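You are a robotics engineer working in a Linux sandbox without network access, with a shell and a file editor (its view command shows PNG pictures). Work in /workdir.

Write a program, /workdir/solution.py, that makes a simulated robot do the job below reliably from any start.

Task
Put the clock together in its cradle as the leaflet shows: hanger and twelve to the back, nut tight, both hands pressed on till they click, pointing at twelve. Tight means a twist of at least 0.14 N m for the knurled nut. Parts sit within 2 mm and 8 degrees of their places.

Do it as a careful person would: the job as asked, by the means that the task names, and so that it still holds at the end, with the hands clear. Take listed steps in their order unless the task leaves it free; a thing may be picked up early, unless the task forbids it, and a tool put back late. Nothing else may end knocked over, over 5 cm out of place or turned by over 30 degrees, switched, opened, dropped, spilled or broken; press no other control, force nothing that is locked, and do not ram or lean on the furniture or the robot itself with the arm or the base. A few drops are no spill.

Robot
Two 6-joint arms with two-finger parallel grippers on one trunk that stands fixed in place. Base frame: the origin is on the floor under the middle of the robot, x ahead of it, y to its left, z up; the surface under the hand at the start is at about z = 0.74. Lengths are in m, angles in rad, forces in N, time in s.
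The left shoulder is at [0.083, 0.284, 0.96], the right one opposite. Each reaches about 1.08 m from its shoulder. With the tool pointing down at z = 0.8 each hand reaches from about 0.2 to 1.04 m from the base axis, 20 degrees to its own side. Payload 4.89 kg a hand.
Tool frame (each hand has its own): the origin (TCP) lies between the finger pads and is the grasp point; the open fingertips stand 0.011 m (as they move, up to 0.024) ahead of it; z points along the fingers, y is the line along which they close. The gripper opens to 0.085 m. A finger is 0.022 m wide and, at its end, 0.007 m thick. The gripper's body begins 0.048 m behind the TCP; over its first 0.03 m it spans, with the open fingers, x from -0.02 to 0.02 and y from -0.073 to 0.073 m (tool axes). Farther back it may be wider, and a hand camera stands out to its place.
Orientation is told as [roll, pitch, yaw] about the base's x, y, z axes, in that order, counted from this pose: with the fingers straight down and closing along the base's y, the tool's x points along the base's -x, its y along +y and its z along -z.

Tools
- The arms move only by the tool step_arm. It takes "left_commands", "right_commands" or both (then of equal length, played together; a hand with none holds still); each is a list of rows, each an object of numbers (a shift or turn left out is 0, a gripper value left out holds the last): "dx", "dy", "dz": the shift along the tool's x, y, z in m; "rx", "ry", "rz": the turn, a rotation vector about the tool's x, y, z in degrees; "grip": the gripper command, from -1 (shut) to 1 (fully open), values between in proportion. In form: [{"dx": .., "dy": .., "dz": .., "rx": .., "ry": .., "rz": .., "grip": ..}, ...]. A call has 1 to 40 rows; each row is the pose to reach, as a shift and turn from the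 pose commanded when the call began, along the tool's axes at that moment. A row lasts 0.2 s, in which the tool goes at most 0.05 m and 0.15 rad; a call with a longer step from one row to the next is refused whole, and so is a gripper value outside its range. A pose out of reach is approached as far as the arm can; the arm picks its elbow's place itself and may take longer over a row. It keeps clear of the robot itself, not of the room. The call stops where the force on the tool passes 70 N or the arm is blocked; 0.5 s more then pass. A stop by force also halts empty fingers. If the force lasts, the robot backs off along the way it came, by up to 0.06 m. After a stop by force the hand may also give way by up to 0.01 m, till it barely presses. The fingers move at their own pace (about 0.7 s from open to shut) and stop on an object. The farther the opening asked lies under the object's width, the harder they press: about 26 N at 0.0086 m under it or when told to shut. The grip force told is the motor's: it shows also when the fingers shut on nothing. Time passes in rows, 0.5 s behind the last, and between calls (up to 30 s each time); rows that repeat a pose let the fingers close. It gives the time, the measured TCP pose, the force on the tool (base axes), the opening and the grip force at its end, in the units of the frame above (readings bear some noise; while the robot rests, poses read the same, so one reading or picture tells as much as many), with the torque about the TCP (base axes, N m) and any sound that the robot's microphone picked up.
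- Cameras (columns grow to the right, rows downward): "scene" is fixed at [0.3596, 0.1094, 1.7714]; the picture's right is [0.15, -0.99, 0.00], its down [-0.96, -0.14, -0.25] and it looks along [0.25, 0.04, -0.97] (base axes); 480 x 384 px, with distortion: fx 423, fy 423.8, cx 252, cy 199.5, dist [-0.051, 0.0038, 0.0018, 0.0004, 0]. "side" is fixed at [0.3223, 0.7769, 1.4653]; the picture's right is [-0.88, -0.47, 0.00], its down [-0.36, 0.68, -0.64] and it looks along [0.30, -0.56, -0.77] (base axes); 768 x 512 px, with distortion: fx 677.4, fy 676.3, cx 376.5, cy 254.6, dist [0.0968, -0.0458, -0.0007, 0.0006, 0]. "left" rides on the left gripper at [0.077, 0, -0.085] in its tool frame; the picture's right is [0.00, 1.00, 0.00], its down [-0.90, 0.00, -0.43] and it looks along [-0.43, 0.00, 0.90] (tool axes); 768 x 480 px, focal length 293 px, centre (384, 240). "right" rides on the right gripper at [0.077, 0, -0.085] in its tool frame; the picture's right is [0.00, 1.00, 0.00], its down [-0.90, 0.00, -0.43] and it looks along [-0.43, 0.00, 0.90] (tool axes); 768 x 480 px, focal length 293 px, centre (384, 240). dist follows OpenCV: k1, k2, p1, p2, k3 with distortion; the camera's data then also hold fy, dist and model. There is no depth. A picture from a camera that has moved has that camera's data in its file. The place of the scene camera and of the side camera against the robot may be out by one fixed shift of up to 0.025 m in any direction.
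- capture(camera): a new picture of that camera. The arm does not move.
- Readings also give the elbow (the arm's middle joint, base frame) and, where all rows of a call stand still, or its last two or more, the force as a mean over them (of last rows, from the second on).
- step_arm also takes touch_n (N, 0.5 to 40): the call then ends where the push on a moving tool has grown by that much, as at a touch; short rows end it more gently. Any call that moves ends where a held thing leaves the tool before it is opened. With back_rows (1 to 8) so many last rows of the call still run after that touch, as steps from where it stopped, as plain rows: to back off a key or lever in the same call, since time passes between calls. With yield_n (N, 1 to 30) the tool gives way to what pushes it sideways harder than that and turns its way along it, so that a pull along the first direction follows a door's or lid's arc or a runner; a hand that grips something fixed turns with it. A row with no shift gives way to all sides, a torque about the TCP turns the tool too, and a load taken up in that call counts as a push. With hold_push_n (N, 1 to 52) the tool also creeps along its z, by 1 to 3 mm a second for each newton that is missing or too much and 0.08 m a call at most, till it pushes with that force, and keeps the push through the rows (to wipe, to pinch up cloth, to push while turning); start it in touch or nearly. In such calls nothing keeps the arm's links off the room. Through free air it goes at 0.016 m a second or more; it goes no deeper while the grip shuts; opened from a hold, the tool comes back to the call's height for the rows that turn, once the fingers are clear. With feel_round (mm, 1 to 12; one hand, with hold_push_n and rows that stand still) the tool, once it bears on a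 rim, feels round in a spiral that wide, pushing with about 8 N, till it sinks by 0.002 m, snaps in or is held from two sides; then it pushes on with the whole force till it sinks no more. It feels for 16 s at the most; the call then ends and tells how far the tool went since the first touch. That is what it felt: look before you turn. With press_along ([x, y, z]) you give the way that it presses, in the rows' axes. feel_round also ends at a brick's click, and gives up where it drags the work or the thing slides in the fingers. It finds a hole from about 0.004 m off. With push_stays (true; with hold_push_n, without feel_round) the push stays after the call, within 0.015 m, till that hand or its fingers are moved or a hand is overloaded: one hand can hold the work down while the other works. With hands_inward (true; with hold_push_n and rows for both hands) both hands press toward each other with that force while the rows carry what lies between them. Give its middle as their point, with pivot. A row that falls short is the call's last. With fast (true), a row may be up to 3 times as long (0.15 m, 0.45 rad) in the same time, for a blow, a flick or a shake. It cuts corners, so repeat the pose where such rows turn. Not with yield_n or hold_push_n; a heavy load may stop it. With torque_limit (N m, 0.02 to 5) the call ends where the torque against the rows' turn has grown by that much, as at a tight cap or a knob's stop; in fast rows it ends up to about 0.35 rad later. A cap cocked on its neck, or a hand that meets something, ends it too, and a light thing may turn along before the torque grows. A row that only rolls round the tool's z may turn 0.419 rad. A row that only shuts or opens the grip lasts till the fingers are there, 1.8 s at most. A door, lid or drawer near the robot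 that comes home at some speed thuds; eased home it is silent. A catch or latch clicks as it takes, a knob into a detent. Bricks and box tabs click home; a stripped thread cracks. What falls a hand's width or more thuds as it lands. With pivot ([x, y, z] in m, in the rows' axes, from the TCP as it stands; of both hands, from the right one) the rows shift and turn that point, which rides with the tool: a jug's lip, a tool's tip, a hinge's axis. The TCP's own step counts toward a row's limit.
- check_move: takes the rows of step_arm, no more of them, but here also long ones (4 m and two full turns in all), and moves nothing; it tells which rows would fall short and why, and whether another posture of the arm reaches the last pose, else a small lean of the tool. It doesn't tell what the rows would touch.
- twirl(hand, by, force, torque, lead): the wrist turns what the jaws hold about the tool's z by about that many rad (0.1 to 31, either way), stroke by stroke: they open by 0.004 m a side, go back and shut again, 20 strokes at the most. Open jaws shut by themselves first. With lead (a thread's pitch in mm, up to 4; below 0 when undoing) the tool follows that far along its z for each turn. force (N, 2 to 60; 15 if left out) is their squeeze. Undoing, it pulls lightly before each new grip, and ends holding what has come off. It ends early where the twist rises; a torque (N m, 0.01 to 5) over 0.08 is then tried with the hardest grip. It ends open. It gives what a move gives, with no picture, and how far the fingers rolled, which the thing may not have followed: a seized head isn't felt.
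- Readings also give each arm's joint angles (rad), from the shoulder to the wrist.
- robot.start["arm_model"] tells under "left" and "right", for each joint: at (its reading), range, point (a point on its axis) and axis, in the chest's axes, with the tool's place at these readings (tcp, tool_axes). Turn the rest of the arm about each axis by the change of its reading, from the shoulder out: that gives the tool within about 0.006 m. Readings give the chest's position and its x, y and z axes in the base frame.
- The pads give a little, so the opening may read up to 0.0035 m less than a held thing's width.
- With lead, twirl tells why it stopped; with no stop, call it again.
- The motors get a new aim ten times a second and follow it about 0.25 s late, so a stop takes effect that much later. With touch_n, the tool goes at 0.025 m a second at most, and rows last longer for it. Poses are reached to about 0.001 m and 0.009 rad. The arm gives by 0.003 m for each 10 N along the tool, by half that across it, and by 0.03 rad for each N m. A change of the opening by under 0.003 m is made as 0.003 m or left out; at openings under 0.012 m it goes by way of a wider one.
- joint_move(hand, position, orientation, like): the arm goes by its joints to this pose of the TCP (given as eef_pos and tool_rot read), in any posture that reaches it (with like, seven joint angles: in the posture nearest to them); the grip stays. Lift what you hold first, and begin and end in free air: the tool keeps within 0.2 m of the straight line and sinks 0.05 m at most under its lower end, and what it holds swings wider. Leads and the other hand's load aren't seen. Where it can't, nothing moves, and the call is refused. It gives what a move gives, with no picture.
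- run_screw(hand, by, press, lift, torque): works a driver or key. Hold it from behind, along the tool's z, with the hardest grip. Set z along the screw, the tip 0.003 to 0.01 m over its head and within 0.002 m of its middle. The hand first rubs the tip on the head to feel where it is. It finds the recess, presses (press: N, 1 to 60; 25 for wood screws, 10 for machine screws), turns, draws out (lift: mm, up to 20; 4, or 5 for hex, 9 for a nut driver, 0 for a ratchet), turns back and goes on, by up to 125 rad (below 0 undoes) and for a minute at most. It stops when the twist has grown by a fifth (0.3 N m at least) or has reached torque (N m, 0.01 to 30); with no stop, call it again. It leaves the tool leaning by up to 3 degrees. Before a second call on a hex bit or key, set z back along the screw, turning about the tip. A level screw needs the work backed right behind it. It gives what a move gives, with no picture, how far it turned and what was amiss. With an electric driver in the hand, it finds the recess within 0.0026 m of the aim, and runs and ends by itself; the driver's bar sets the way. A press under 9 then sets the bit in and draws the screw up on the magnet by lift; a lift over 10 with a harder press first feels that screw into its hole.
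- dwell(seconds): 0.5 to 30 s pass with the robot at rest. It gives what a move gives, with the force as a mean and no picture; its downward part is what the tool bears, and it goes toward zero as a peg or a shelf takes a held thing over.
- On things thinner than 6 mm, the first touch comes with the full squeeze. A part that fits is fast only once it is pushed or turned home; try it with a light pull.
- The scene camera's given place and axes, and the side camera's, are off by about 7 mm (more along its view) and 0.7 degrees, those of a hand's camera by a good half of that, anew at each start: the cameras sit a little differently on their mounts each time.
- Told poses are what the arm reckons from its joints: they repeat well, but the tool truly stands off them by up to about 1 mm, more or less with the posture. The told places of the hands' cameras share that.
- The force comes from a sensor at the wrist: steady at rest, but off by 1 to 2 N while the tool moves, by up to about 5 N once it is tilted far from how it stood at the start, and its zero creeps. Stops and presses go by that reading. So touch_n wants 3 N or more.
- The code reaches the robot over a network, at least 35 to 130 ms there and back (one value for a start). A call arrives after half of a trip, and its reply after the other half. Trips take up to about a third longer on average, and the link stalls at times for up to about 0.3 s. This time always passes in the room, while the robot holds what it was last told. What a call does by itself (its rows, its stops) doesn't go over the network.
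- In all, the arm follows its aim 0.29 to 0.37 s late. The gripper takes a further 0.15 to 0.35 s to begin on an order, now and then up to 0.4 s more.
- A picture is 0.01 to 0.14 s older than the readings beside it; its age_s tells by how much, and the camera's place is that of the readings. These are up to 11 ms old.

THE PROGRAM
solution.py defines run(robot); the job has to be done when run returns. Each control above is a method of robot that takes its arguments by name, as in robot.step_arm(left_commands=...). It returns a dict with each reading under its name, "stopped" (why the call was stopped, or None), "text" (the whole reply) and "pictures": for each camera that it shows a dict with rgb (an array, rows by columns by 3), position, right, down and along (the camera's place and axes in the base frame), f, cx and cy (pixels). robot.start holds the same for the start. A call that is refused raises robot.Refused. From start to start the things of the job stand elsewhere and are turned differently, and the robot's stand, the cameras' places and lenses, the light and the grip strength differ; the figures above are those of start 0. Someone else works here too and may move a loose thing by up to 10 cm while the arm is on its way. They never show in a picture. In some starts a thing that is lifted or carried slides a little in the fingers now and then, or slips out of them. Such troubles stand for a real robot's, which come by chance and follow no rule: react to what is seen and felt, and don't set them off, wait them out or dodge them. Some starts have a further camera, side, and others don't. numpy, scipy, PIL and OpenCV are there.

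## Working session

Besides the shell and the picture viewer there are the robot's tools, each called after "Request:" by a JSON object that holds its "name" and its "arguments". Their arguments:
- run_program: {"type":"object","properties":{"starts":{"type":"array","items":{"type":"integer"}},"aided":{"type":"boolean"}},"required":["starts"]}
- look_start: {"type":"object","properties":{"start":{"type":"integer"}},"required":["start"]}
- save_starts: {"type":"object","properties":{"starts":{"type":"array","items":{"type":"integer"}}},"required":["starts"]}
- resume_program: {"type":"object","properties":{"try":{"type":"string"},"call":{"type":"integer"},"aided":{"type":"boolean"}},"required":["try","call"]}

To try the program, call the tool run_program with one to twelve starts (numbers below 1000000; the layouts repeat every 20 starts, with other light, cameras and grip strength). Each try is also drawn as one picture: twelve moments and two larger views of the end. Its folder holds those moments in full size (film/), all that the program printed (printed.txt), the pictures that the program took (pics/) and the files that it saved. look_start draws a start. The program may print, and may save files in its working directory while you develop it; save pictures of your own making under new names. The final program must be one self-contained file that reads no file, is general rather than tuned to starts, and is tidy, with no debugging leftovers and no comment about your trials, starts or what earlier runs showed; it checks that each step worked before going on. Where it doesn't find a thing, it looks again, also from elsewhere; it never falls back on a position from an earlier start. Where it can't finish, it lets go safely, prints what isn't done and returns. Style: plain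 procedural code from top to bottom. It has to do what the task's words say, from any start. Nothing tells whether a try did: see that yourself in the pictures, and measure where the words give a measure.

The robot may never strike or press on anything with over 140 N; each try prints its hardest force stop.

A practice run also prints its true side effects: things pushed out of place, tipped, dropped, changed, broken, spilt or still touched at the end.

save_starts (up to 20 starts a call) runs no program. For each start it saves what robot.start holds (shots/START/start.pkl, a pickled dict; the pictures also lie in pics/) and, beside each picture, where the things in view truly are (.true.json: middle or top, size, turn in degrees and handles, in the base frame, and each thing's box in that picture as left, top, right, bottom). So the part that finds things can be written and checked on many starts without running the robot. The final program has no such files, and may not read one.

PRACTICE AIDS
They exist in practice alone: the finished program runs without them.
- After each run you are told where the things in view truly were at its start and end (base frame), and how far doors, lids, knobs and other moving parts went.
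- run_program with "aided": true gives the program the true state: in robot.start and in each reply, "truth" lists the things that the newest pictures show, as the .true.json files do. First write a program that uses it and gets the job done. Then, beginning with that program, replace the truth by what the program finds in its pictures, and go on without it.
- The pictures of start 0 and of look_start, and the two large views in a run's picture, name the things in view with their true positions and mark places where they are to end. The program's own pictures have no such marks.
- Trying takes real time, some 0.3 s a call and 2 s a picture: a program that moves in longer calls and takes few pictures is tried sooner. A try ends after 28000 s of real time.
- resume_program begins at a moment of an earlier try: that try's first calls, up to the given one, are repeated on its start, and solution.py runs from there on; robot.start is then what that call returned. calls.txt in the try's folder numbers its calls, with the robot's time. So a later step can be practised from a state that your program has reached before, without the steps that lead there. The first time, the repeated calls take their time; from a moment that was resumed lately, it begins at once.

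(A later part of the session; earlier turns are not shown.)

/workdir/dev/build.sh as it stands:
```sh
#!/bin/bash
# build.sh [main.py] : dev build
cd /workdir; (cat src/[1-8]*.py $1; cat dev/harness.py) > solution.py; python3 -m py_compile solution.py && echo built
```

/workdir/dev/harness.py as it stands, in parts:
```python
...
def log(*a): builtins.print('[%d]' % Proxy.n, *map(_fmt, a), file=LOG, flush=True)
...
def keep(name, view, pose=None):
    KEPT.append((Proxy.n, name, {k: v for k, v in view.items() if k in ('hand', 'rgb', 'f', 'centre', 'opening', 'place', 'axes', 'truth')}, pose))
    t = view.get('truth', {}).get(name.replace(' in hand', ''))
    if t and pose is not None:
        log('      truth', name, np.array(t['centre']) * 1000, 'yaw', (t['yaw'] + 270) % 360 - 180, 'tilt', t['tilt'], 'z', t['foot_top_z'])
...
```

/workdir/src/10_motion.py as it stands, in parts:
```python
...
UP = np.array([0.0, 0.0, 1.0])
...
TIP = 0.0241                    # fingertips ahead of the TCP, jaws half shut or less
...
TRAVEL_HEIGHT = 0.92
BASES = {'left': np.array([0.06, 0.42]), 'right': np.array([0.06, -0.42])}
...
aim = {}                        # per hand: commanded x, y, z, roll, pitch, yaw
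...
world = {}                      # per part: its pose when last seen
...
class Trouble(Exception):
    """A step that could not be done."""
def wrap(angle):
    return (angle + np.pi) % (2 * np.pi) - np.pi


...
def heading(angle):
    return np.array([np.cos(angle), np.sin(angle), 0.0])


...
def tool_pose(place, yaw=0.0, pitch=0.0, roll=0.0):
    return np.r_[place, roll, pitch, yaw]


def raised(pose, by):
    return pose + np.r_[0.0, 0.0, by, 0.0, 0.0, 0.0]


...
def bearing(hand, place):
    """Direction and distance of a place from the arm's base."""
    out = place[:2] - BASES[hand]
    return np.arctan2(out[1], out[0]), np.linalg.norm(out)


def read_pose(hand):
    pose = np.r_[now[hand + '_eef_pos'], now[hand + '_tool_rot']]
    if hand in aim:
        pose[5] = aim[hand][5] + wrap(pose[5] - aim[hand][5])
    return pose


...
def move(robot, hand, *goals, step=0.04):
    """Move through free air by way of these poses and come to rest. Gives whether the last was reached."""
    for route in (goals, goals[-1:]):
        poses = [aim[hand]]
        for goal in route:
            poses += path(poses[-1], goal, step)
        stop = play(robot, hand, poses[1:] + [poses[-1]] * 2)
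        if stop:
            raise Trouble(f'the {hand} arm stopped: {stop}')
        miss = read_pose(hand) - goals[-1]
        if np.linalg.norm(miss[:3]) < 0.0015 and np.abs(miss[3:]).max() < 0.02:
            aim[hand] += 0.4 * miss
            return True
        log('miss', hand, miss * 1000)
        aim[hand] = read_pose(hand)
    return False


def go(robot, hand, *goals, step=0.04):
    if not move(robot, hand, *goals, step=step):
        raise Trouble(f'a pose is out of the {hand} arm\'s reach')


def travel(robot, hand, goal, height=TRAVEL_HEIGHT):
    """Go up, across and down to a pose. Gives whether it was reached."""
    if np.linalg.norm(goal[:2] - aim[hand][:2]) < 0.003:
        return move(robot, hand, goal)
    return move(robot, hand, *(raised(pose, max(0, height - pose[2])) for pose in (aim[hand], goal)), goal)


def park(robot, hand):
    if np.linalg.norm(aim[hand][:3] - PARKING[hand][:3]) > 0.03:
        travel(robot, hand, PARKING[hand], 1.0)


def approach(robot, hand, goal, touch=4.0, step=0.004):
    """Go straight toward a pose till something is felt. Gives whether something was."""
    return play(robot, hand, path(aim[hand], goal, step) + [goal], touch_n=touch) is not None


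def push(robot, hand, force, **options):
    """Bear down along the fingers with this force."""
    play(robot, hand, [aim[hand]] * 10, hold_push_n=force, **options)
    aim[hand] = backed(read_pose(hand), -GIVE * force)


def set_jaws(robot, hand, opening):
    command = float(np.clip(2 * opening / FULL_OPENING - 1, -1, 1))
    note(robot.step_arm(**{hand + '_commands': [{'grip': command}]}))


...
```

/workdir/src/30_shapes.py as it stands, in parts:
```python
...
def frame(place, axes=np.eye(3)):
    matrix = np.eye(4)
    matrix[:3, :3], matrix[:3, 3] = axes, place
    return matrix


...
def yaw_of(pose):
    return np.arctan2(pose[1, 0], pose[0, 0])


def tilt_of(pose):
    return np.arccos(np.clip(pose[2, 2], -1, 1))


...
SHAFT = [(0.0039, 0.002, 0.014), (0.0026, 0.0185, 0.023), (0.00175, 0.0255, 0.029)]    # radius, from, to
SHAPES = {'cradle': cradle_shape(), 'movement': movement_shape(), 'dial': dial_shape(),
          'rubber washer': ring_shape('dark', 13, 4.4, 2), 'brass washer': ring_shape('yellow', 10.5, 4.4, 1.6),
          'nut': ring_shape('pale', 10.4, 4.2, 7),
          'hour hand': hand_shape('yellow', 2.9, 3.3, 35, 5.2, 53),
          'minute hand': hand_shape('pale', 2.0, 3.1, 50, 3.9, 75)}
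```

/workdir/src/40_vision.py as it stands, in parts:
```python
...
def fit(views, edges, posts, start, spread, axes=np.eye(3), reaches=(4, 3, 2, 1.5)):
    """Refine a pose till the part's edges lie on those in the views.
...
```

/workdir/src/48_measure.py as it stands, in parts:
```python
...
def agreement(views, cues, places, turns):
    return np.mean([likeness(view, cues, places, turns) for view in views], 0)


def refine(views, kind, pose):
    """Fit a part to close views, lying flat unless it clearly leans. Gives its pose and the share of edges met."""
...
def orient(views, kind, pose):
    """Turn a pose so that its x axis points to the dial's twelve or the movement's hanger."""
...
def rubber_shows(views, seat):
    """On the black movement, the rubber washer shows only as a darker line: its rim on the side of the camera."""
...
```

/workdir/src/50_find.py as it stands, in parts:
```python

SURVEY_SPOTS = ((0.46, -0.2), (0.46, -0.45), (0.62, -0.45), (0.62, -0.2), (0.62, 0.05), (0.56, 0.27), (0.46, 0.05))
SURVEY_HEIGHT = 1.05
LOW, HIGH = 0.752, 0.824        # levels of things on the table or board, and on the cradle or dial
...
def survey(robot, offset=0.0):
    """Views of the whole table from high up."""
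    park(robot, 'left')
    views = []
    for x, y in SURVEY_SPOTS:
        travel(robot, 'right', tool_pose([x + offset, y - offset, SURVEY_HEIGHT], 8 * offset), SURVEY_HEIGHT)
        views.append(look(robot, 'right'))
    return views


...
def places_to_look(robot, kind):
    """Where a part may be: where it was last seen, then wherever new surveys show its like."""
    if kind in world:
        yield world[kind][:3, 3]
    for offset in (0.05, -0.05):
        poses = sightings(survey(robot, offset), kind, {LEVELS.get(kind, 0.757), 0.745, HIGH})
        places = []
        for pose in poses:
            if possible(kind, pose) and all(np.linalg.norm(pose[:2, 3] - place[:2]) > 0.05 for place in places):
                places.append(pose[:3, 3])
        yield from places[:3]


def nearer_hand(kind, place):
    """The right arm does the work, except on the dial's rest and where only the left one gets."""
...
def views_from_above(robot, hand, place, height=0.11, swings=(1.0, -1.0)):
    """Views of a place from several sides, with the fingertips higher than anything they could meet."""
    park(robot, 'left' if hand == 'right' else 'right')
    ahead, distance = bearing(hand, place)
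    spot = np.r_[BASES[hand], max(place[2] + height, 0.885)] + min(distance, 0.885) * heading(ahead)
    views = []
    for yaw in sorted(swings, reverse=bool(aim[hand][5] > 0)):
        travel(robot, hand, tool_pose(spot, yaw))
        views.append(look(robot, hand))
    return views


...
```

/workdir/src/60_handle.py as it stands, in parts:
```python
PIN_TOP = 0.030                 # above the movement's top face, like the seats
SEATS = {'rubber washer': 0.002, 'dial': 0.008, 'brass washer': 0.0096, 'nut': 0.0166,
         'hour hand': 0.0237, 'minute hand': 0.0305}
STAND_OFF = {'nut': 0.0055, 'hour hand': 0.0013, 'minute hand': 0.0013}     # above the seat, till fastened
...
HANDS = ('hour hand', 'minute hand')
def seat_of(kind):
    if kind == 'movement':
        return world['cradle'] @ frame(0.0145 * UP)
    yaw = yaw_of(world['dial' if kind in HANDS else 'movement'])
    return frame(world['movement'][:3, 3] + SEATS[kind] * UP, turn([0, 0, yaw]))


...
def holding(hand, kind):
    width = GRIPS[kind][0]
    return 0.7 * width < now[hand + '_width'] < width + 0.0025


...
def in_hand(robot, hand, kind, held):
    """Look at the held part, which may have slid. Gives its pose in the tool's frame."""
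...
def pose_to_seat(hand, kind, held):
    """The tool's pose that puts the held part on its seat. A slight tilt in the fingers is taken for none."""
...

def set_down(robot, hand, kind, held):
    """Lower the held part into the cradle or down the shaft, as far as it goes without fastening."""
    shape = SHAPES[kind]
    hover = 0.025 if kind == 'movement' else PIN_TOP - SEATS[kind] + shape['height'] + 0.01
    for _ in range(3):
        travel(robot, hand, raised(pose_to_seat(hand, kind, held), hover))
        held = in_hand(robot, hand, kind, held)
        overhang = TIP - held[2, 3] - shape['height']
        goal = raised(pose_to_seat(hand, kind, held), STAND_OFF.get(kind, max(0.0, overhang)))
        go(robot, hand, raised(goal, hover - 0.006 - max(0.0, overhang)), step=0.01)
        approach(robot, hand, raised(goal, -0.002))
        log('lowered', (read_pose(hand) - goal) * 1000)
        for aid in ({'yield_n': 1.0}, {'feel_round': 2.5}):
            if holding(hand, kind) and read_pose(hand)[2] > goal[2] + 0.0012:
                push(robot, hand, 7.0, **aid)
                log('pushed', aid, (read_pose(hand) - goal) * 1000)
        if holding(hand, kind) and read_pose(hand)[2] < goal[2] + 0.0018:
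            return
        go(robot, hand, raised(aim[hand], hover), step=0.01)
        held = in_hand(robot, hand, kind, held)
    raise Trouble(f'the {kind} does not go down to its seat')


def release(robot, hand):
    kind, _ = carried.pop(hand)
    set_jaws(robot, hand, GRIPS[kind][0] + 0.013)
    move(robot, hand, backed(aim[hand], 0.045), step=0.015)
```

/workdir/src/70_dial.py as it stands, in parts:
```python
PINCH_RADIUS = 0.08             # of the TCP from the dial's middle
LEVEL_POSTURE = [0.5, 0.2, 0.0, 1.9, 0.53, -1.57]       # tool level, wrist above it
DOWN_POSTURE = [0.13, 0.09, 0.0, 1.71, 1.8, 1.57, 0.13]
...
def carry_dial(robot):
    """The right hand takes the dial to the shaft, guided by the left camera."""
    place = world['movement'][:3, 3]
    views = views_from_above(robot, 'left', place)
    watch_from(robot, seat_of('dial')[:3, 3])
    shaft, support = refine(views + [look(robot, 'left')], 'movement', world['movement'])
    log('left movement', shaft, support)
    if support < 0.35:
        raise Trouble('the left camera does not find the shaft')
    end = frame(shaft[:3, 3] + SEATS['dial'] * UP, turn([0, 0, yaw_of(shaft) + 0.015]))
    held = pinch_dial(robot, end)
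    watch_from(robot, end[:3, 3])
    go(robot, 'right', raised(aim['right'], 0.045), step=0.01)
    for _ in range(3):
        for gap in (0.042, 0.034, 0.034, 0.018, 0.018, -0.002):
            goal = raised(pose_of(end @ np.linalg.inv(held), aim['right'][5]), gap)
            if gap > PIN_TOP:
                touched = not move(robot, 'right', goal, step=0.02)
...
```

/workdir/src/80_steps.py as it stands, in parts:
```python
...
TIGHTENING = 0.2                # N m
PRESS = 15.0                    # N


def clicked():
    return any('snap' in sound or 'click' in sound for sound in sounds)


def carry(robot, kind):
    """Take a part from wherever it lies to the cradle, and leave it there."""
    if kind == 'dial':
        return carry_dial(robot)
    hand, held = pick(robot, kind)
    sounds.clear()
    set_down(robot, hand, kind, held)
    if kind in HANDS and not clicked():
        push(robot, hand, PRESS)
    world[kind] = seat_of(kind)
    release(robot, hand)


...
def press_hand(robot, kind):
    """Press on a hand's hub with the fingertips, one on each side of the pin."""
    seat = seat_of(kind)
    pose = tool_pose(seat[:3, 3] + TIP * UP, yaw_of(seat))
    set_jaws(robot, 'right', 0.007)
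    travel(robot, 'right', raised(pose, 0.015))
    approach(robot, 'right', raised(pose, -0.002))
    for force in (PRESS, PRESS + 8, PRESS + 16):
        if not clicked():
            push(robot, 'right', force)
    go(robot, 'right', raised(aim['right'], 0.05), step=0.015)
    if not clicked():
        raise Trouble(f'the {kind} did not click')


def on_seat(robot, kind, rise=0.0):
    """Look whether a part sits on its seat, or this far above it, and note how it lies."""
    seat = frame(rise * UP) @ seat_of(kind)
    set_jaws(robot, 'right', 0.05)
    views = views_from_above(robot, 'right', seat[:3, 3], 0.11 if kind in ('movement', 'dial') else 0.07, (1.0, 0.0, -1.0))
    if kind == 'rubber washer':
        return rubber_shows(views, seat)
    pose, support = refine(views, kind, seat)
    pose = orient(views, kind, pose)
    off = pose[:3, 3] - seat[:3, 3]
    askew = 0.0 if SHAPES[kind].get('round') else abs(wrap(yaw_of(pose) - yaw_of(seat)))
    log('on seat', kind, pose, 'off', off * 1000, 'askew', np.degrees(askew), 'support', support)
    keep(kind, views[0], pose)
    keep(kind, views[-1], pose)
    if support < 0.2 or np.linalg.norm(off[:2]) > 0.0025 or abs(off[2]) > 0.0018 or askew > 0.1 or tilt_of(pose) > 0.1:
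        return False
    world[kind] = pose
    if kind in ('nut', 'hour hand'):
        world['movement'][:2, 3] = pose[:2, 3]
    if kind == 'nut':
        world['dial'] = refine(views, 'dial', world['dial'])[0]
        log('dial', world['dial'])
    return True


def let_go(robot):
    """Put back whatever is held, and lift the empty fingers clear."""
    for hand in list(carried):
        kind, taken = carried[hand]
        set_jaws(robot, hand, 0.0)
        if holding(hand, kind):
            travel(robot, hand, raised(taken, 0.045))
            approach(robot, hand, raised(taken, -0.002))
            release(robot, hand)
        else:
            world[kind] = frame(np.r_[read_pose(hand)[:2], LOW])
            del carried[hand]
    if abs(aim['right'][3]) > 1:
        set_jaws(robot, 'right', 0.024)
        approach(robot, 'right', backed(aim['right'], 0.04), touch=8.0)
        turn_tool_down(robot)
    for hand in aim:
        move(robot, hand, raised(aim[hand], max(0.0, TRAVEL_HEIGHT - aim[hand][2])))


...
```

View /workdir/v/a.png

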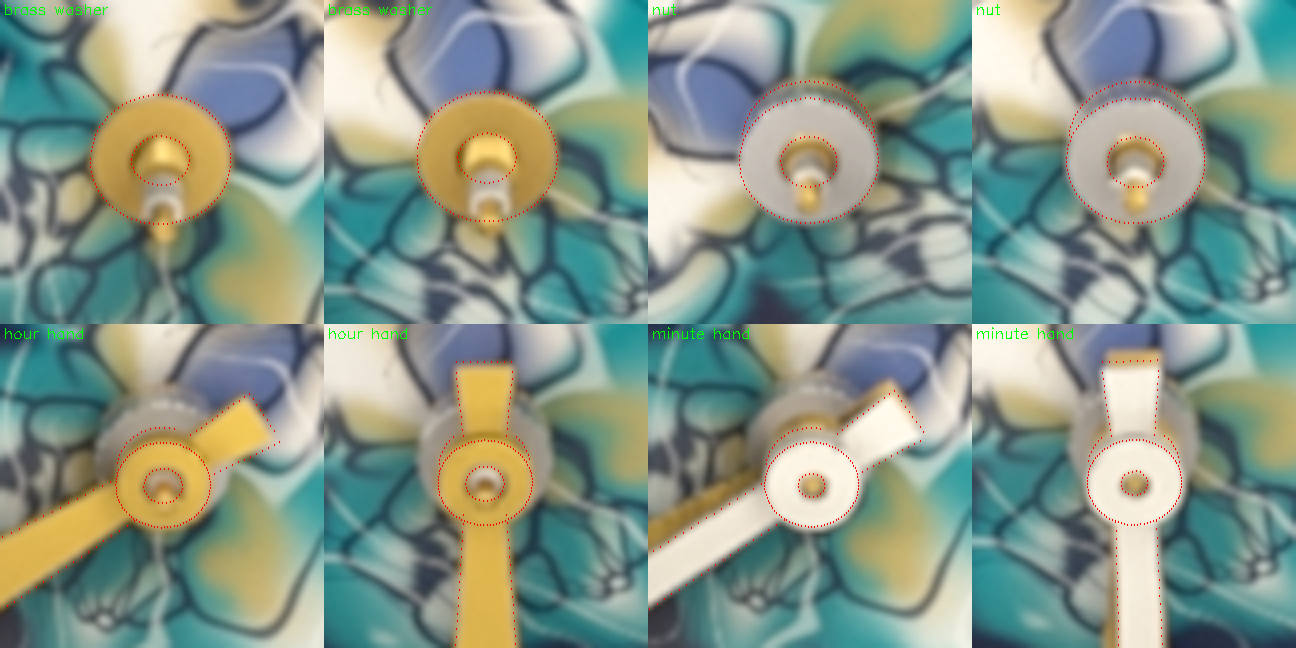

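```bash
cd /workdir; cat > dev/sub.py <<'E'
def sub(p,a,b):
    p='/workdir/src/'+p; s=open(p).read(); assert a in s,(p,a); open(p,'w').write(s.replace(a,b,1))
def cut(p,a,b,new):
    """replace from a up to (not including) b"""
    p='/workdir/src/'+p; s=open(p).read(); i=s.index(a); j=s.index(b,i+1) if b else len(s); open(p,'w').write(s[:i]+new+s[j:])
E
PYTHONPATH=dev python3 - <<'E'
from sub import *
sub('10_motion.py','''        aim[hand] = read_pose(hand)
    return False
''','''        aim[hand] = read_pose(hand)
        if np.linalg.norm(miss[:3]) > 0.03:
            break
    return False
''')
cut('10_motion.py','def travel(','def park(','''def within_reach(hand, pose):
    """The pose of the upright tool, drawn toward the arm's base if the arm is too short for it."""
    ahead, distance = bearing(hand, pose)
    return pose - np.r_[max(0.0, distance - 0.893 + 0.3 * (pose[2] - 0.92)) * heading(ahead), 0.0, 0.0, 0.0]


def travel(robot, hand, goal, height=TRAVEL_HEIGHT):
    """Go up, across and down to a pose. Gives whether it was reached."""
    if np.linalg.norm(goal[:2] - aim[hand][:2]) < 0.003:
        return move(robot, hand, goal)
    ends = [within_reach(hand, raised(pose, max(0.0, height - pose[2]))) for pose in (aim[hand], goal)]
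    return move(robot, hand, *ends, goal)


''')
sub('50_find.py','''    ahead, distance = bearing(hand, place)
    spot = np.r_[BASES[hand], max(place[2] + height, 0.885)] + min(distance, 0.885) * heading(ahead)
''','''    spot = np.r_[place[:2], max(place[2] + height, 0.885)]
''')
sub('50_find.py','travel(robot, hand, tool_pose(spot, yaw))','travel(robot, hand, within_reach(hand, tool_pose(spot, yaw)))')
sub('50_find.py','''SURVEY_SPOTS = ((0.46, -0.2), (0.46, -0.45), (0.62, -0.45), (0.62, -0.2), (0.62, 0.05), (0.56, 0.27), (0.46, 0.05))''',
'''SURVEY_SPOTS = ((0.46, -0.2), (0.46, -0.45), (0.62, -0.45), (0.62, -0.2), (0.62, 0.05), (0.56, 0.27), (0.42, 0.3),
                (0.46, 0.05))''')
sub('50_find.py','''        travel(robot, 'right', tool_pose([x + offset, y - offset, SURVEY_HEIGHT], 8 * offset), SURVEY_HEIGHT)
''','''        pose = tool_pose([x + offset, y - offset, SURVEY_HEIGHT], 8 * offset)
        travel(robot, 'right', within_reach('right', pose), SURVEY_HEIGHT)
''')
sub('50_find.py','''        yield from places[:3]
''','''        yield from places[:3]
        if offset > 0 and 'cradle' in world:
            yield np.r_[world['cradle'][:2, 3], HIGH]
''')
sub('50_find.py','''then wherever new surveys show its like."""''','''wherever new surveys show its like, or on the clock."""''')
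cut('60_handle.py','def set_down(','def release(','''def set_down(robot, hand, kind, held):
    """Lower the held part into the cradle or down the shaft, as far as it goes without fastening."""
    shape = SHAPES[kind]
    hover = 0.03 if kind == 'movement' else PIN_TOP - SEATS[kind] + shape['height'] + 0.012
    slack = 0.0026 if shape.get('round') else 0.0015
    for _ in range(3):
        over = raised(pose_to_seat(hand, kind, held), hover)
        travel(robot, hand, over, over[2])
        held = in_hand(robot, hand, kind, held)
        seated = pose_to_seat(hand, kind, held)
        overhang = max(0.0, TIP - held[2, 3] - shape['height'])
        goal = raised(seated, STAND_OFF.get(kind, overhang))
        go(robot, hand, raised(seated, hover - 0.007), step=0.01)
        approach(robot, hand, raised(goal, -0.002))
        log('lowered', (read_pose(hand) - goal) * 1000)
        for aid in ({'yield_n': 1.0}, {'feel_round': 2.5}):
            if holding(hand, kind) and read_pose(hand)[2] > goal[2] + slack:
                push(robot, hand, 7.0, **aid)
                log('pushed', aid, (read_pose(hand) - goal) * 1000)
        if holding(hand, kind) and read_pose(hand)[2] < goal[2] + slack:
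            return
        go(robot, hand, raised(aim[hand], seated[2] + hover - aim[hand][2]), step=0.01)
        held = in_hand(robot, hand, kind, held)
    raise Trouble(f'the {kind} does not go down to its seat')


''')
sub('70_dial.py','yaw_of(shaft) + 0.015]','yaw_of(shaft) + DIAL_LEAD]')
sub('70_dial.py','LEVEL_POSTURE =','DIAL_LEAD = 0.045               # tightening the nut turns the dial back by about this much\nLEVEL_POSTURE =')
sub('80_steps.py','''    if kind in HANDS and not clicked():
        push(robot, hand, PRESS)
''','''    for force in (15.0, 20.0):
        if kind in HANDS and not clicked():
            push(robot, hand, force)
''')
sub('80_steps.py','PRESS = 15.0                    # N\n','')
sub('80_steps.py','(PRESS, PRESS + 8, PRESS + 16)','(18.0, 26.0, 34.0)')
cut('80_steps.py','def on_seat(','def let_go(','''def on_seat(robot, kind, rise=0.0):
    """Look whether a part sits on its seat, or this far above it. If so, note how it and the shaft now lie."""
    seat, shape = frame(rise * UP) @ seat_of(kind), SHAPES[kind]
    set_jaws(robot, 'right', 0.05)
    views = views_from_above(robot, 'right', seat[:3, 3], 0.11 if kind in ('movement', 'dial') else 0.07, (1.0, 0.0, -1.0))
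    if kind == 'rubber washer':
        return rubber_shows(views, seat)
    pose, support = refine(views, kind, orient(views, kind, seat))
    colour = agreement(views, shape['cues'][:1], pose[None, :3, 3], pose[None, :3, :3])[0]
    off = pose[:3, 3] - seat[:3, 3]
    askew = 0.0 if shape.get('round') else abs(wrap(yaw_of(pose) - yaw_of(seat)))
    log('on seat', kind, pose, 'off', off * 1000, 'askew', np.degrees(askew), 'support', support, 'colour', colour)
    keep(kind, views[-1], pose)
    if min(support, colour) < 0.4 or np.linalg.norm(off[:2]) > 0.003 or abs(off[2]) > 0.0022 or max(askew, tilt_of(pose)) > 0.11:
        return False
    world[kind] = pose
    if kind in ('brass washer', 'nut') and not rise:
        world['movement'][2, 3] += off[2]
    if kind in HANDS:
        world['movement'][:2, 3] = pose[:2, 3]
    else:
        posts = [(radius, max(low, SEATS.get(kind, 0.0) + rise + 0.001), high) for radius, low, high in SHAFT]
        world['movement'] = fit(views, [], posts, world['movement'], [0.001] * 2 + [1e-5] * 4)[0]
    if kind == 'nut':
        world['dial'] = refine(views, 'dial', orient(views, 'dial', world['dial']))[0]
        log('dial', world['dial'])
    log('shaft', world['movement'])
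    return True


''')
E
dev/build.sh; rm -rf runs/019*/pics runs/020*/pics
```

```text
built
```

Request:
{"name": "run_program", "arguments": {"starts": [1,2,3,4,5,6,7,8,9,10,12,18], "aided": true}}

```text
start 1: the program ran to its end; ended at 698 s after 307 calls; force stops 0; side effects: none; picture: runs/021_start1/film.png
truly, at the start (base frame, m): clock movement middle [0.603, 0.015, 0.763], turned 23.0 degrees; rubber washer middle [0.492, -0.085, 0.756], turned -95.0 degrees; poured clock face middle [0.53, 0.257, 0.818], turned -86.0 degrees; brass washer middle [0.488, -0.14, 0.756], turned -95.0 degrees; knurled nut middle [0.425, -0.277, 0.744], turned -167.0 degrees; hour hand middle [0.598, -0.119, 0.758], turned -95.0 degrees; minute hand middle [0.604, -0.18, 0.758], turned -95.0 degrees; dial rest middle [0.53, 0.257, 0.777], turned -114.0 degrees; clock parts board middle [0.555, -0.146, 0.747], turned -95.0 degrees; leaflet middle [0.847, 0.188, 0.873], turned -103.0 degrees
truly, at the end (base frame, m): clock movement middle [0.646, 0.12, 0.825], turned -89.0 degrees; rubber washer middle [0.635, 0.12, 0.819], turned -115.0 degrees; poured clock face middle [0.636, 0.12, 0.823], turned -92.0 degrees; brass washer middle [0.636, 0.121, 0.827], turned -120.0 degrees; knurled nut middle [0.635, 0.12, 0.831], turned 168.0 degrees; hour hand middle [0.654, 0.119, 0.839], turned -92.0 degrees; minute hand middle [0.665, 0.119, 0.846], turned -92.0 degrees
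[303] The clock is put together.

start 2: the program ran to its end; ended at 143 s after 83 calls; force stops 0; side effects: none; picture: runs/021_start2/film.png
truly, at the start (base frame, m): clock movement middle [0.531, 0.123, 0.763], turned -18.0 degrees; rubber washer middle [0.593, -0.028, 0.756], turned -120.0 degrees; poured clock face middle [0.645, 0.463, 0.818], turned -63.0 degrees; brass washer middle [0.565, -0.076, 0.756], turned -120.0 degrees; knurled nut middle [0.59, -0.277, 0.744], turned -137.0 degrees; hour hand middle [0.674, -0.104, 0.758], turned -120.0 degrees; minute hand middle [0.653, -0.162, 0.758], turned -120.0 degrees; clock parts board middle [0.624, -0.11, 0.747], turned -120.0 degrees; dial rest middle [0.645, 0.463, 0.777], turned -91.0 degrees
truly, at the end (base frame, m): clock movement middle [0.531, 0.123, 0.763], turned -18.0 degrees; rubber washer middle [0.593, -0.028, 0.756], turned -120.0 degrees; poured clock face middle [0.645, 0.463, 0.818], turned -63.0 degrees; brass washer middle [0.565, -0.076, 0.756], turned -120.0 degrees; knurled nut middle [0.59, -0.277, 0.744], turned -137.0 degrees; hour hand middle [0.674, -0.104, 0.758], turned -120.0 degrees; minute hand middle [0.653, -0.162, 0.758], turned -120.0 degrees; dial rest middle [0.645, 0.463, 0.777], turned -91.0 degrees
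[78] Not done: movement, rubber washer, dial, brass washer, nut, hour hand, minute hand (the dial was not found).

start 3: the program ran to its end; ended at 709 s after 308 calls; force stops 0; side effects: none; picture: runs/021_start3/film.png
truly, at the start (base frame, m): clock movement middle [0.697, -0.079, 0.763], turned 176.0 degrees; rubber washer middle [0.699, -0.209, 0.756], turned -90.0 degrees; poured clock face middle [0.694, 0.279, 0.818], turned -91.0 degrees; brass washer middle [0.699, -0.264, 0.756], turned -90.0 degrees; knurled nut middle [0.637, -0.281, 0.744], turned -119.0 degrees; hour hand middle [0.808, -0.234, 0.758], turned -90.0 degrees; minute hand middle [0.818, -0.294, 0.758], turned -90.0 degrees; dial rest middle [0.694, 0.279, 0.777], turned -119.0 degrees; clock parts board middle [0.767, -0.264, 0.747], turned -90.0 degrees
truly, at the end (base frame, m): clock movement middle [0.746, 0.07, 0.825], turned -89.0 degrees; rubber washer middle [0.735, 0.071, 0.819], turned -106.0 degrees; poured clock face middle [0.735, 0.07, 0.823], turned -89.0 degrees; brass washer middle [0.735, 0.071, 0.827], turned -105.0 degrees; knurled nut middle [0.735, 0.07, 0.831], turned -139.0 degrees; hour hand middle [0.754, 0.07, 0.839], turned -89.0 degrees; minute hand middle [0.765, 0.071, 0.846], turned -89.0 degrees
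[303] The clock is put together.

start 4: the program ran to its end; ended at 861 s after 368 calls; force stops 0; side effects: none; picture: runs/021_start4/film.png
truly, at the start (base frame, m): clock movement middle [0.761, 0.035, 0.763], turned 16.0 degrees; rubber washer middle [0.571, -0.209, 0.756], turned -69.0 degrees; poured clock face middle [0.618, 0.271, 0.818], turned -77.0 degrees; brass washer middle [0.59, -0.261, 0.756], turned -69.0 degrees; knurled nut middle [0.655, -0.451, 0.744], turned -143.0 degrees; hour hand middle [0.681, -0.194, 0.758], turned -69.0 degrees; minute hand middle [0.713, -0.246, 0.758], turned -69.0 degrees; dial rest middle [0.618, 0.271, 0.777], turned -105.0 degrees; clock parts board middle [0.654, -0.236, 0.747], turned -69.0 degrees; leaflet middle [0.963, -0.035, 0.873], turned -83.0 degrees
truly, at the end (base frame, m): clock movement middle [0.696, -0.03, 0.825], turned -89.0 degrees; rubber washer middle [0.685, -0.03, 0.819], turned -52.0 degrees; poured clock face middle [0.686, -0.03, 0.823], turned -91.0 degrees; brass washer middle [0.685, -0.03, 0.827], turned -80.0 degrees; knurled nut middle [0.685, -0.03, 0.831], turned -160.0 degrees; hour hand middle [0.704, -0.031, 0.839], turned -91.0 degrees; minute hand middle [0.715, -0.031, 0.846], turned -91.0 degrees
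[113] With the movement: the movement does not go down to its seat.
[364] The clock is put together.

start 5: the program ran to its end; ended at 789 s after 430 calls; force stops 0; side effects: ck gasket is still touched; picture: runs/021_start5/film.png
truly, at the start (base frame, m): clock movement middle [0.643, -0.145, 0.763], turned -83.0 degrees; rubber washer middle [0.736, -0.243, 0.756], turned -111.0 degrees; poured clock face middle [0.683, 0.277, 0.818], turned -35.0 degrees; brass washer middle [0.717, -0.294, 0.756], turned -111.0 degrees; knurled nut middle [0.627, -0.447, 0.744], turned 2.0 degrees; hour hand middle [0.829, -0.305, 0.758], turned -111.0 degrees; minute hand middle [0.818, -0.365, 0.758], turned -111.0 degrees; dial rest middle [0.683, 0.277, 0.777], turned -63.0 degrees; clock parts board middle [0.78, -0.318, 0.747], turned -111.0 degrees
truly, at the end (base frame, m): clock movement middle [0.746, -0.03, 0.825], turned -90.0 degrees; rubber washer middle [0.075, -0.088, 0.141], turned -6.0 degrees; poured clock face middle [0.683, 0.277, 0.818], turned -35.0 degrees; brass washer middle [0.717, -0.294, 0.756], turned -111.0 degrees; knurled nut middle [0.627, -0.447, 0.744], turned 2.0 degrees; hour hand middle [0.829, -0.305, 0.758], turned -111.0 degrees; minute hand middle [0.818, -0.365, 0.758], turned -111.0 degrees
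[114] With the rubber washer: the rubber washer has slipped out.
[184] With the rubber washer: the rubber washer was not found.
[246] With the rubber washer: the rubber washer was not found.
[363] With the rubber washer: the rubber washer was not found.
[425] With the rubber washer: the rubber washer was not found.
[427] Not done: rubber washer, dial, brass washer, nut, hour hand, minute hand (the rubber washer could not be fitted).

start 6: the program ran to its end; ended at 710 s after 310 calls; force stops 0; side effects: none; picture: runs/021_start6/film.png
truly, at the start (base frame, m): clock movement middle [0.442, -0.104, 0.763], turned -172.0 degrees; rubber washer middle [0.658, -0.288, 0.756], turned -87.0 degrees; poured clock face middle [0.487, 0.212, 0.818], turned -77.0 degrees; brass washer middle [0.661, -0.342, 0.756], turned -87.0 degrees; knurled nut middle [0.707, -0.367, 0.752], turned 94.0 degrees; hour hand middle [0.768, -0.307, 0.758], turned -87.0 degrees; minute hand middle [0.782, -0.366, 0.758], turned -87.0 degrees; dial rest middle [0.487, 0.212, 0.777], turned -105.0 degrees; leaflet middle [0.802, 0.056, 0.873], turned -84.0 degrees; clock parts board middle [0.729, -0.339, 0.747], turned -87.0 degrees
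truly, at the end (base frame, m): clock movement middle [0.596, 0.02, 0.825], turned -90.0 degrees; rubber washer middle [0.586, 0.02, 0.819], turned -139.0 degrees; poured clock face middle [0.586, 0.02, 0.823], turned -91.0 degrees; brass washer middle [0.585, 0.02, 0.827], turned -104.0 degrees; knurled nut middle [0.585, 0.02, 0.831], turned 73.0 degrees; hour hand middle [0.604, 0.02, 0.839], turned -91.0 degrees; minute hand middle [0.615, 0.02, 0.846], turned -91.0 degrees
[306] The clock is put together.

start 7: the program ran to its end; ended at 722 s after 311 calls; force stops 0; side effects: none; picture: runs/021_start7/film.png
truly, at the start (base frame, m): clock movement middle [0.607, 0.099, 0.763], turned 30.0 degrees; rubber washer middle [0.508, -0.24, 0.756], turned -92.0 degrees; poured clock face middle [0.577, 0.266, 0.818], turned -28.0 degrees; brass washer middle [0.506, -0.295, 0.756], turned -92.0 degrees; knurled nut middle [0.714, -0.336, 0.744], turned -38.0 degrees; hour hand middle [0.616, -0.269, 0.758], turned -92.0 degrees; minute hand middle [0.624, -0.33, 0.758], turned -92.0 degrees; dial rest middle [0.577, 0.266, 0.777], turned -56.0 degrees; clock parts board middle [0.574, -0.298, 0.747], turned -92.0 degrees
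truly, at the end (base frame, m): clock movement middle [0.696, 0.02, 0.825], turned -91.0 degrees; rubber washer middle [0.685, 0.02, 0.819], turned -113.0 degrees; poured clock face middle [0.685, 0.02, 0.823], turned -95.0 degrees; brass washer middle [0.685, 0.02, 0.827], turned -110.0 degrees; knurled nut middle [0.685, 0.02, 0.831], turned -58.0 degrees; hour hand middle [0.704, 0.019, 0.839], turned -95.0 degrees; minute hand middle [0.715, 0.018, 0.846], turned -95.0 degrees
[306] The clock is put together.

start 8: the program ran to its end; ended at 742 s after 325 calls; force stops 0; side effects: none; picture: runs/021_start8/film.png
truly, at the start (base frame, m): clock movement middle [0.581, 0.056, 0.763], turned 30.0 degrees; rubber washer middle [0.555, -0.121, 0.756], turned -83.0 degrees; poured clock face middle [0.657, 0.432, 0.818], turned -60.0 degrees; brass washer middle [0.562, -0.175, 0.756], turned -83.0 degrees; knurled nut middle [0.751, -0.363, 0.744], turned 112.0 degrees; hour hand middle [0.666, -0.132, 0.758], turned -83.0 degrees; minute hand middle [0.684, -0.19, 0.758], turned -83.0 degrees; clock parts board middle [0.629, -0.167, 0.747], turned -83.0 degrees; dial rest middle [0.657, 0.432, 0.777], turned -88.0 degrees; leaflet middle [0.95, 0.189, 0.873], turned -74.0 degrees
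truly, at the end (base frame, m): clock movement middle [0.696, 0.17, 0.825], turned -89.0 degrees; rubber washer middle [0.685, 0.171, 0.819], turned -106.0 degrees; poured clock face middle [0.685, 0.17, 0.823], turned -91.0 degrees; brass washer middle [0.685, 0.17, 0.827], turned -103.0 degrees; knurled nut middle [0.685, 0.17, 0.831], turned 90.0 degrees; hour hand middle [0.704, 0.17, 0.839], turned -91.0 degrees; minute hand middle [0.715, 0.17, 0.846], turned -90.0 degrees; dial rest middle [0.657, 0.432, 0.777], turned -88.0 degrees
[320] The clock is put together.

start 9: the program ran to its end; ended at 738 s after 329 calls; force stops 0; side effects: none; picture: runs/021_start9/film.png
truly, at the start (base frame, m): clock movement middle [0.598, -0.171, 0.763], turned -150.0 degrees; rubber washer middle [0.517, -0.369, 0.756], turned -72.0 degrees; poured clock face middle [0.555, 0.225, 0.818], turned -36.0 degrees; brass washer middle [0.534, -0.421, 0.756], turned -72.0 degrees; knurled nut middle [0.638, -0.484, 0.748], turned 105.0 degrees; hour hand middle [0.628, -0.359, 0.758], turned -72.0 degrees; minute hand middle [0.657, -0.412, 0.758], turned -72.0 degrees; clock parts board middle [0.598, -0.4, 0.747], turned -72.0 degrees; dial rest middle [0.555, 0.225, 0.777], turned -64.0 degrees; leaflet middle [0.87, 0.066, 0.873], turned -80.0 degrees
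truly, at the end (base frame, m): clock movement middle [0.646, -0.03, 0.825], turned -89.0 degrees; rubber washer middle [0.636, -0.03, 0.819], turned -45.0 degrees; poured clock face middle [0.636, -0.03, 0.823], turned -91.0 degrees; brass washer middle [0.636, -0.03, 0.827], turned -87.0 degrees; knurled nut middle [0.635, -0.03, 0.831], turned 164.0 degrees; hour hand middle [0.654, -0.03, 0.839], turned -91.0 degrees; minute hand middle [0.665, -0.031, 0.846], turned -91.0 degrees; clock parts board middle [0.598, -0.4, 0.747], turned -72.0 degrees
[324] The clock is put together.

start 10: the program ran to its end; ended at 699 s after 308 calls; force stops 0; side effects: none; picture: runs/021_start10/film.png
truly, at the start (base frame, m): clock movement middle [0.722, -0.145, 0.763], turned 135.0 degrees; rubber washer middle [0.503, -0.319, 0.756], turned -90.0 degrees; poured clock face middle [0.641, 0.192, 0.818], turned -59.0 degrees; brass washer middle [0.503, -0.374, 0.756], turned -90.0 degrees; knurled nut middle [0.711, -0.55, 0.744], turned -9.0 degrees; hour hand middle [0.611, -0.345, 0.758], turned -90.0 degrees; minute hand middle [0.622, -0.405, 0.758], turned -90.0 degrees; clock parts board middle [0.571, -0.374, 0.747], turned -90.0 degrees; dial rest middle [0.641, 0.192, 0.777], turned -87.0 degrees
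truly, at the end (base frame, m): clock movement middle [0.696, -0.03, 0.825], turned -89.0 degrees; rubber washer middle [0.685, -0.03, 0.819], turned -105.0 degrees; poured clock face middle [0.685, -0.03, 0.823], turned -90.0 degrees; brass washer middle [0.685, -0.03, 0.827], turned -107.0 degrees; knurled nut middle [0.685, -0.03, 0.831], turned -28.0 degrees; hour hand middle [0.704, -0.03, 0.839], turned -90.0 degrees; minute hand middle [0.715, -0.03, 0.846], turned -90.0 degrees; clock parts board middle [0.571, -0.374, 0.747], turned -90.0 degrees
[304] The clock is put together.

start 12: the program ran to its end; ended at 712 s after 309 calls; force stops 0; side effects: none; picture: runs/021_start12/film.png
truly, at the start (base frame, m): clock movement middle [0.575, 0.113, 0.763], turned 31.0 degrees; rubber washer middle [0.503, -0.13, 0.756], turned -82.0 degrees; poured clock face middle [0.604, 0.343, 0.818], turned -89.0 degrees; brass washer middle [0.511, -0.184, 0.756], turned -82.0 degrees; knurled nut middle [0.611, -0.322, 0.744], turned 140.0 degrees; hour hand middle [0.614, -0.14, 0.758], turned -82.0 degrees; minute hand middle [0.633, -0.198, 0.758], turned -82.0 degrees; dial rest middle [0.604, 0.343, 0.777], turned -117.0 degrees; clock parts board middle [0.578, -0.175, 0.747], turned -82.0 degrees; leaflet middle [0.918, 0.037, 0.873], turned -93.0 degrees
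truly, at the end (base frame, m): clock movement middle [0.696, 0.12, 0.825], turned -88.0 degrees; rubber washer middle [0.685, 0.12, 0.819], turned -136.0 degrees; poured clock face middle [0.685, 0.121, 0.823], turned -88.0 degrees; brass washer middle [0.685, 0.12, 0.827], turned -104.0 degrees; knurled nut middle [0.685, 0.12, 0.831], turned 116.0 degrees; hour hand middle [0.704, 0.121, 0.839], turned -88.0 degrees; minute hand middle [0.715, 0.121, 0.846], turned -88.0 degrees
[304] The clock is put together.

start 18: the program ran to its end; ended at 693 s after 307 calls; force stops 0; side effects: none; picture: runs/021_start18/film.png
truly, at the start (base frame, m): clock movement middle [0.521, 0.013, 0.763], turned 139.0 degrees; rubber washer middle [0.598, -0.135, 0.756], turned -99.0 degrees; poured clock face middle [0.527, 0.448, 0.818], turned -98.0 degrees; brass washer middle [0.59, -0.19, 0.756], turned -99.0 degrees; knurled nut middle [0.409, -0.175, 0.744], turned 81.0 degrees; hour hand middle [0.701, -0.178, 0.758], turned -99.0 degrees; minute hand middle [0.703, -0.239, 0.758], turned -99.0 degrees; clock parts board middle [0.657, -0.201, 0.747], turned -99.0 degrees; leaflet middle [0.817, 0.215, 0.873], turned -110.0 degrees; dial rest middle [0.527, 0.448, 0.777], turned -126.0 degrees
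truly, at the end (base frame, m): clock movement middle [0.646, 0.17, 0.825], turned -88.0 degrees; rubber washer middle [0.635, 0.171, 0.819], turned -120.0 degrees; poured clock face middle [0.636, 0.171, 0.823], turned -89.0 degrees; brass washer middle [0.636, 0.17, 0.827], turned -120.0 degrees; knurled nut middle [0.635, 0.17, 0.831], turned 49.0 degrees; hour hand middle [0.654, 0.17, 0.839], turned -89.0 degrees; minute hand middle [0.664, 0.162, 0.846], turned -105.0 degrees; dial rest middle [0.527, 0.448, 0.777], turned -126.0 degrees
[301] The clock is put together.
```

```bash
cd /workdir && ls && ls runs | tail -20 && wc -l src/*.py
```

```text
__pycache__
dev
pics
runs
shots
solution.py
src
start0
v
019_start0
019_start9
020_start0
020_start11
020_start14
020_start16
020_start18
020_start9
021_start1
021_start10
021_start12
021_start18
021_start2
021_start3
021_start4
021_start5
021_start6
021_start7
021_start8
021_start9
  175 src/10_motion.py
   55 src/20_camera.py
  134 src/30_shapes.py
  167 src/40_vision.py
   31 src/45_calibrate.py
   80 src/48_measure.py
  116 src/50_find.py
  175 src/60_handle.py
  146 src/70_dial.py
  150 src/80_steps.py
 1229 total
```

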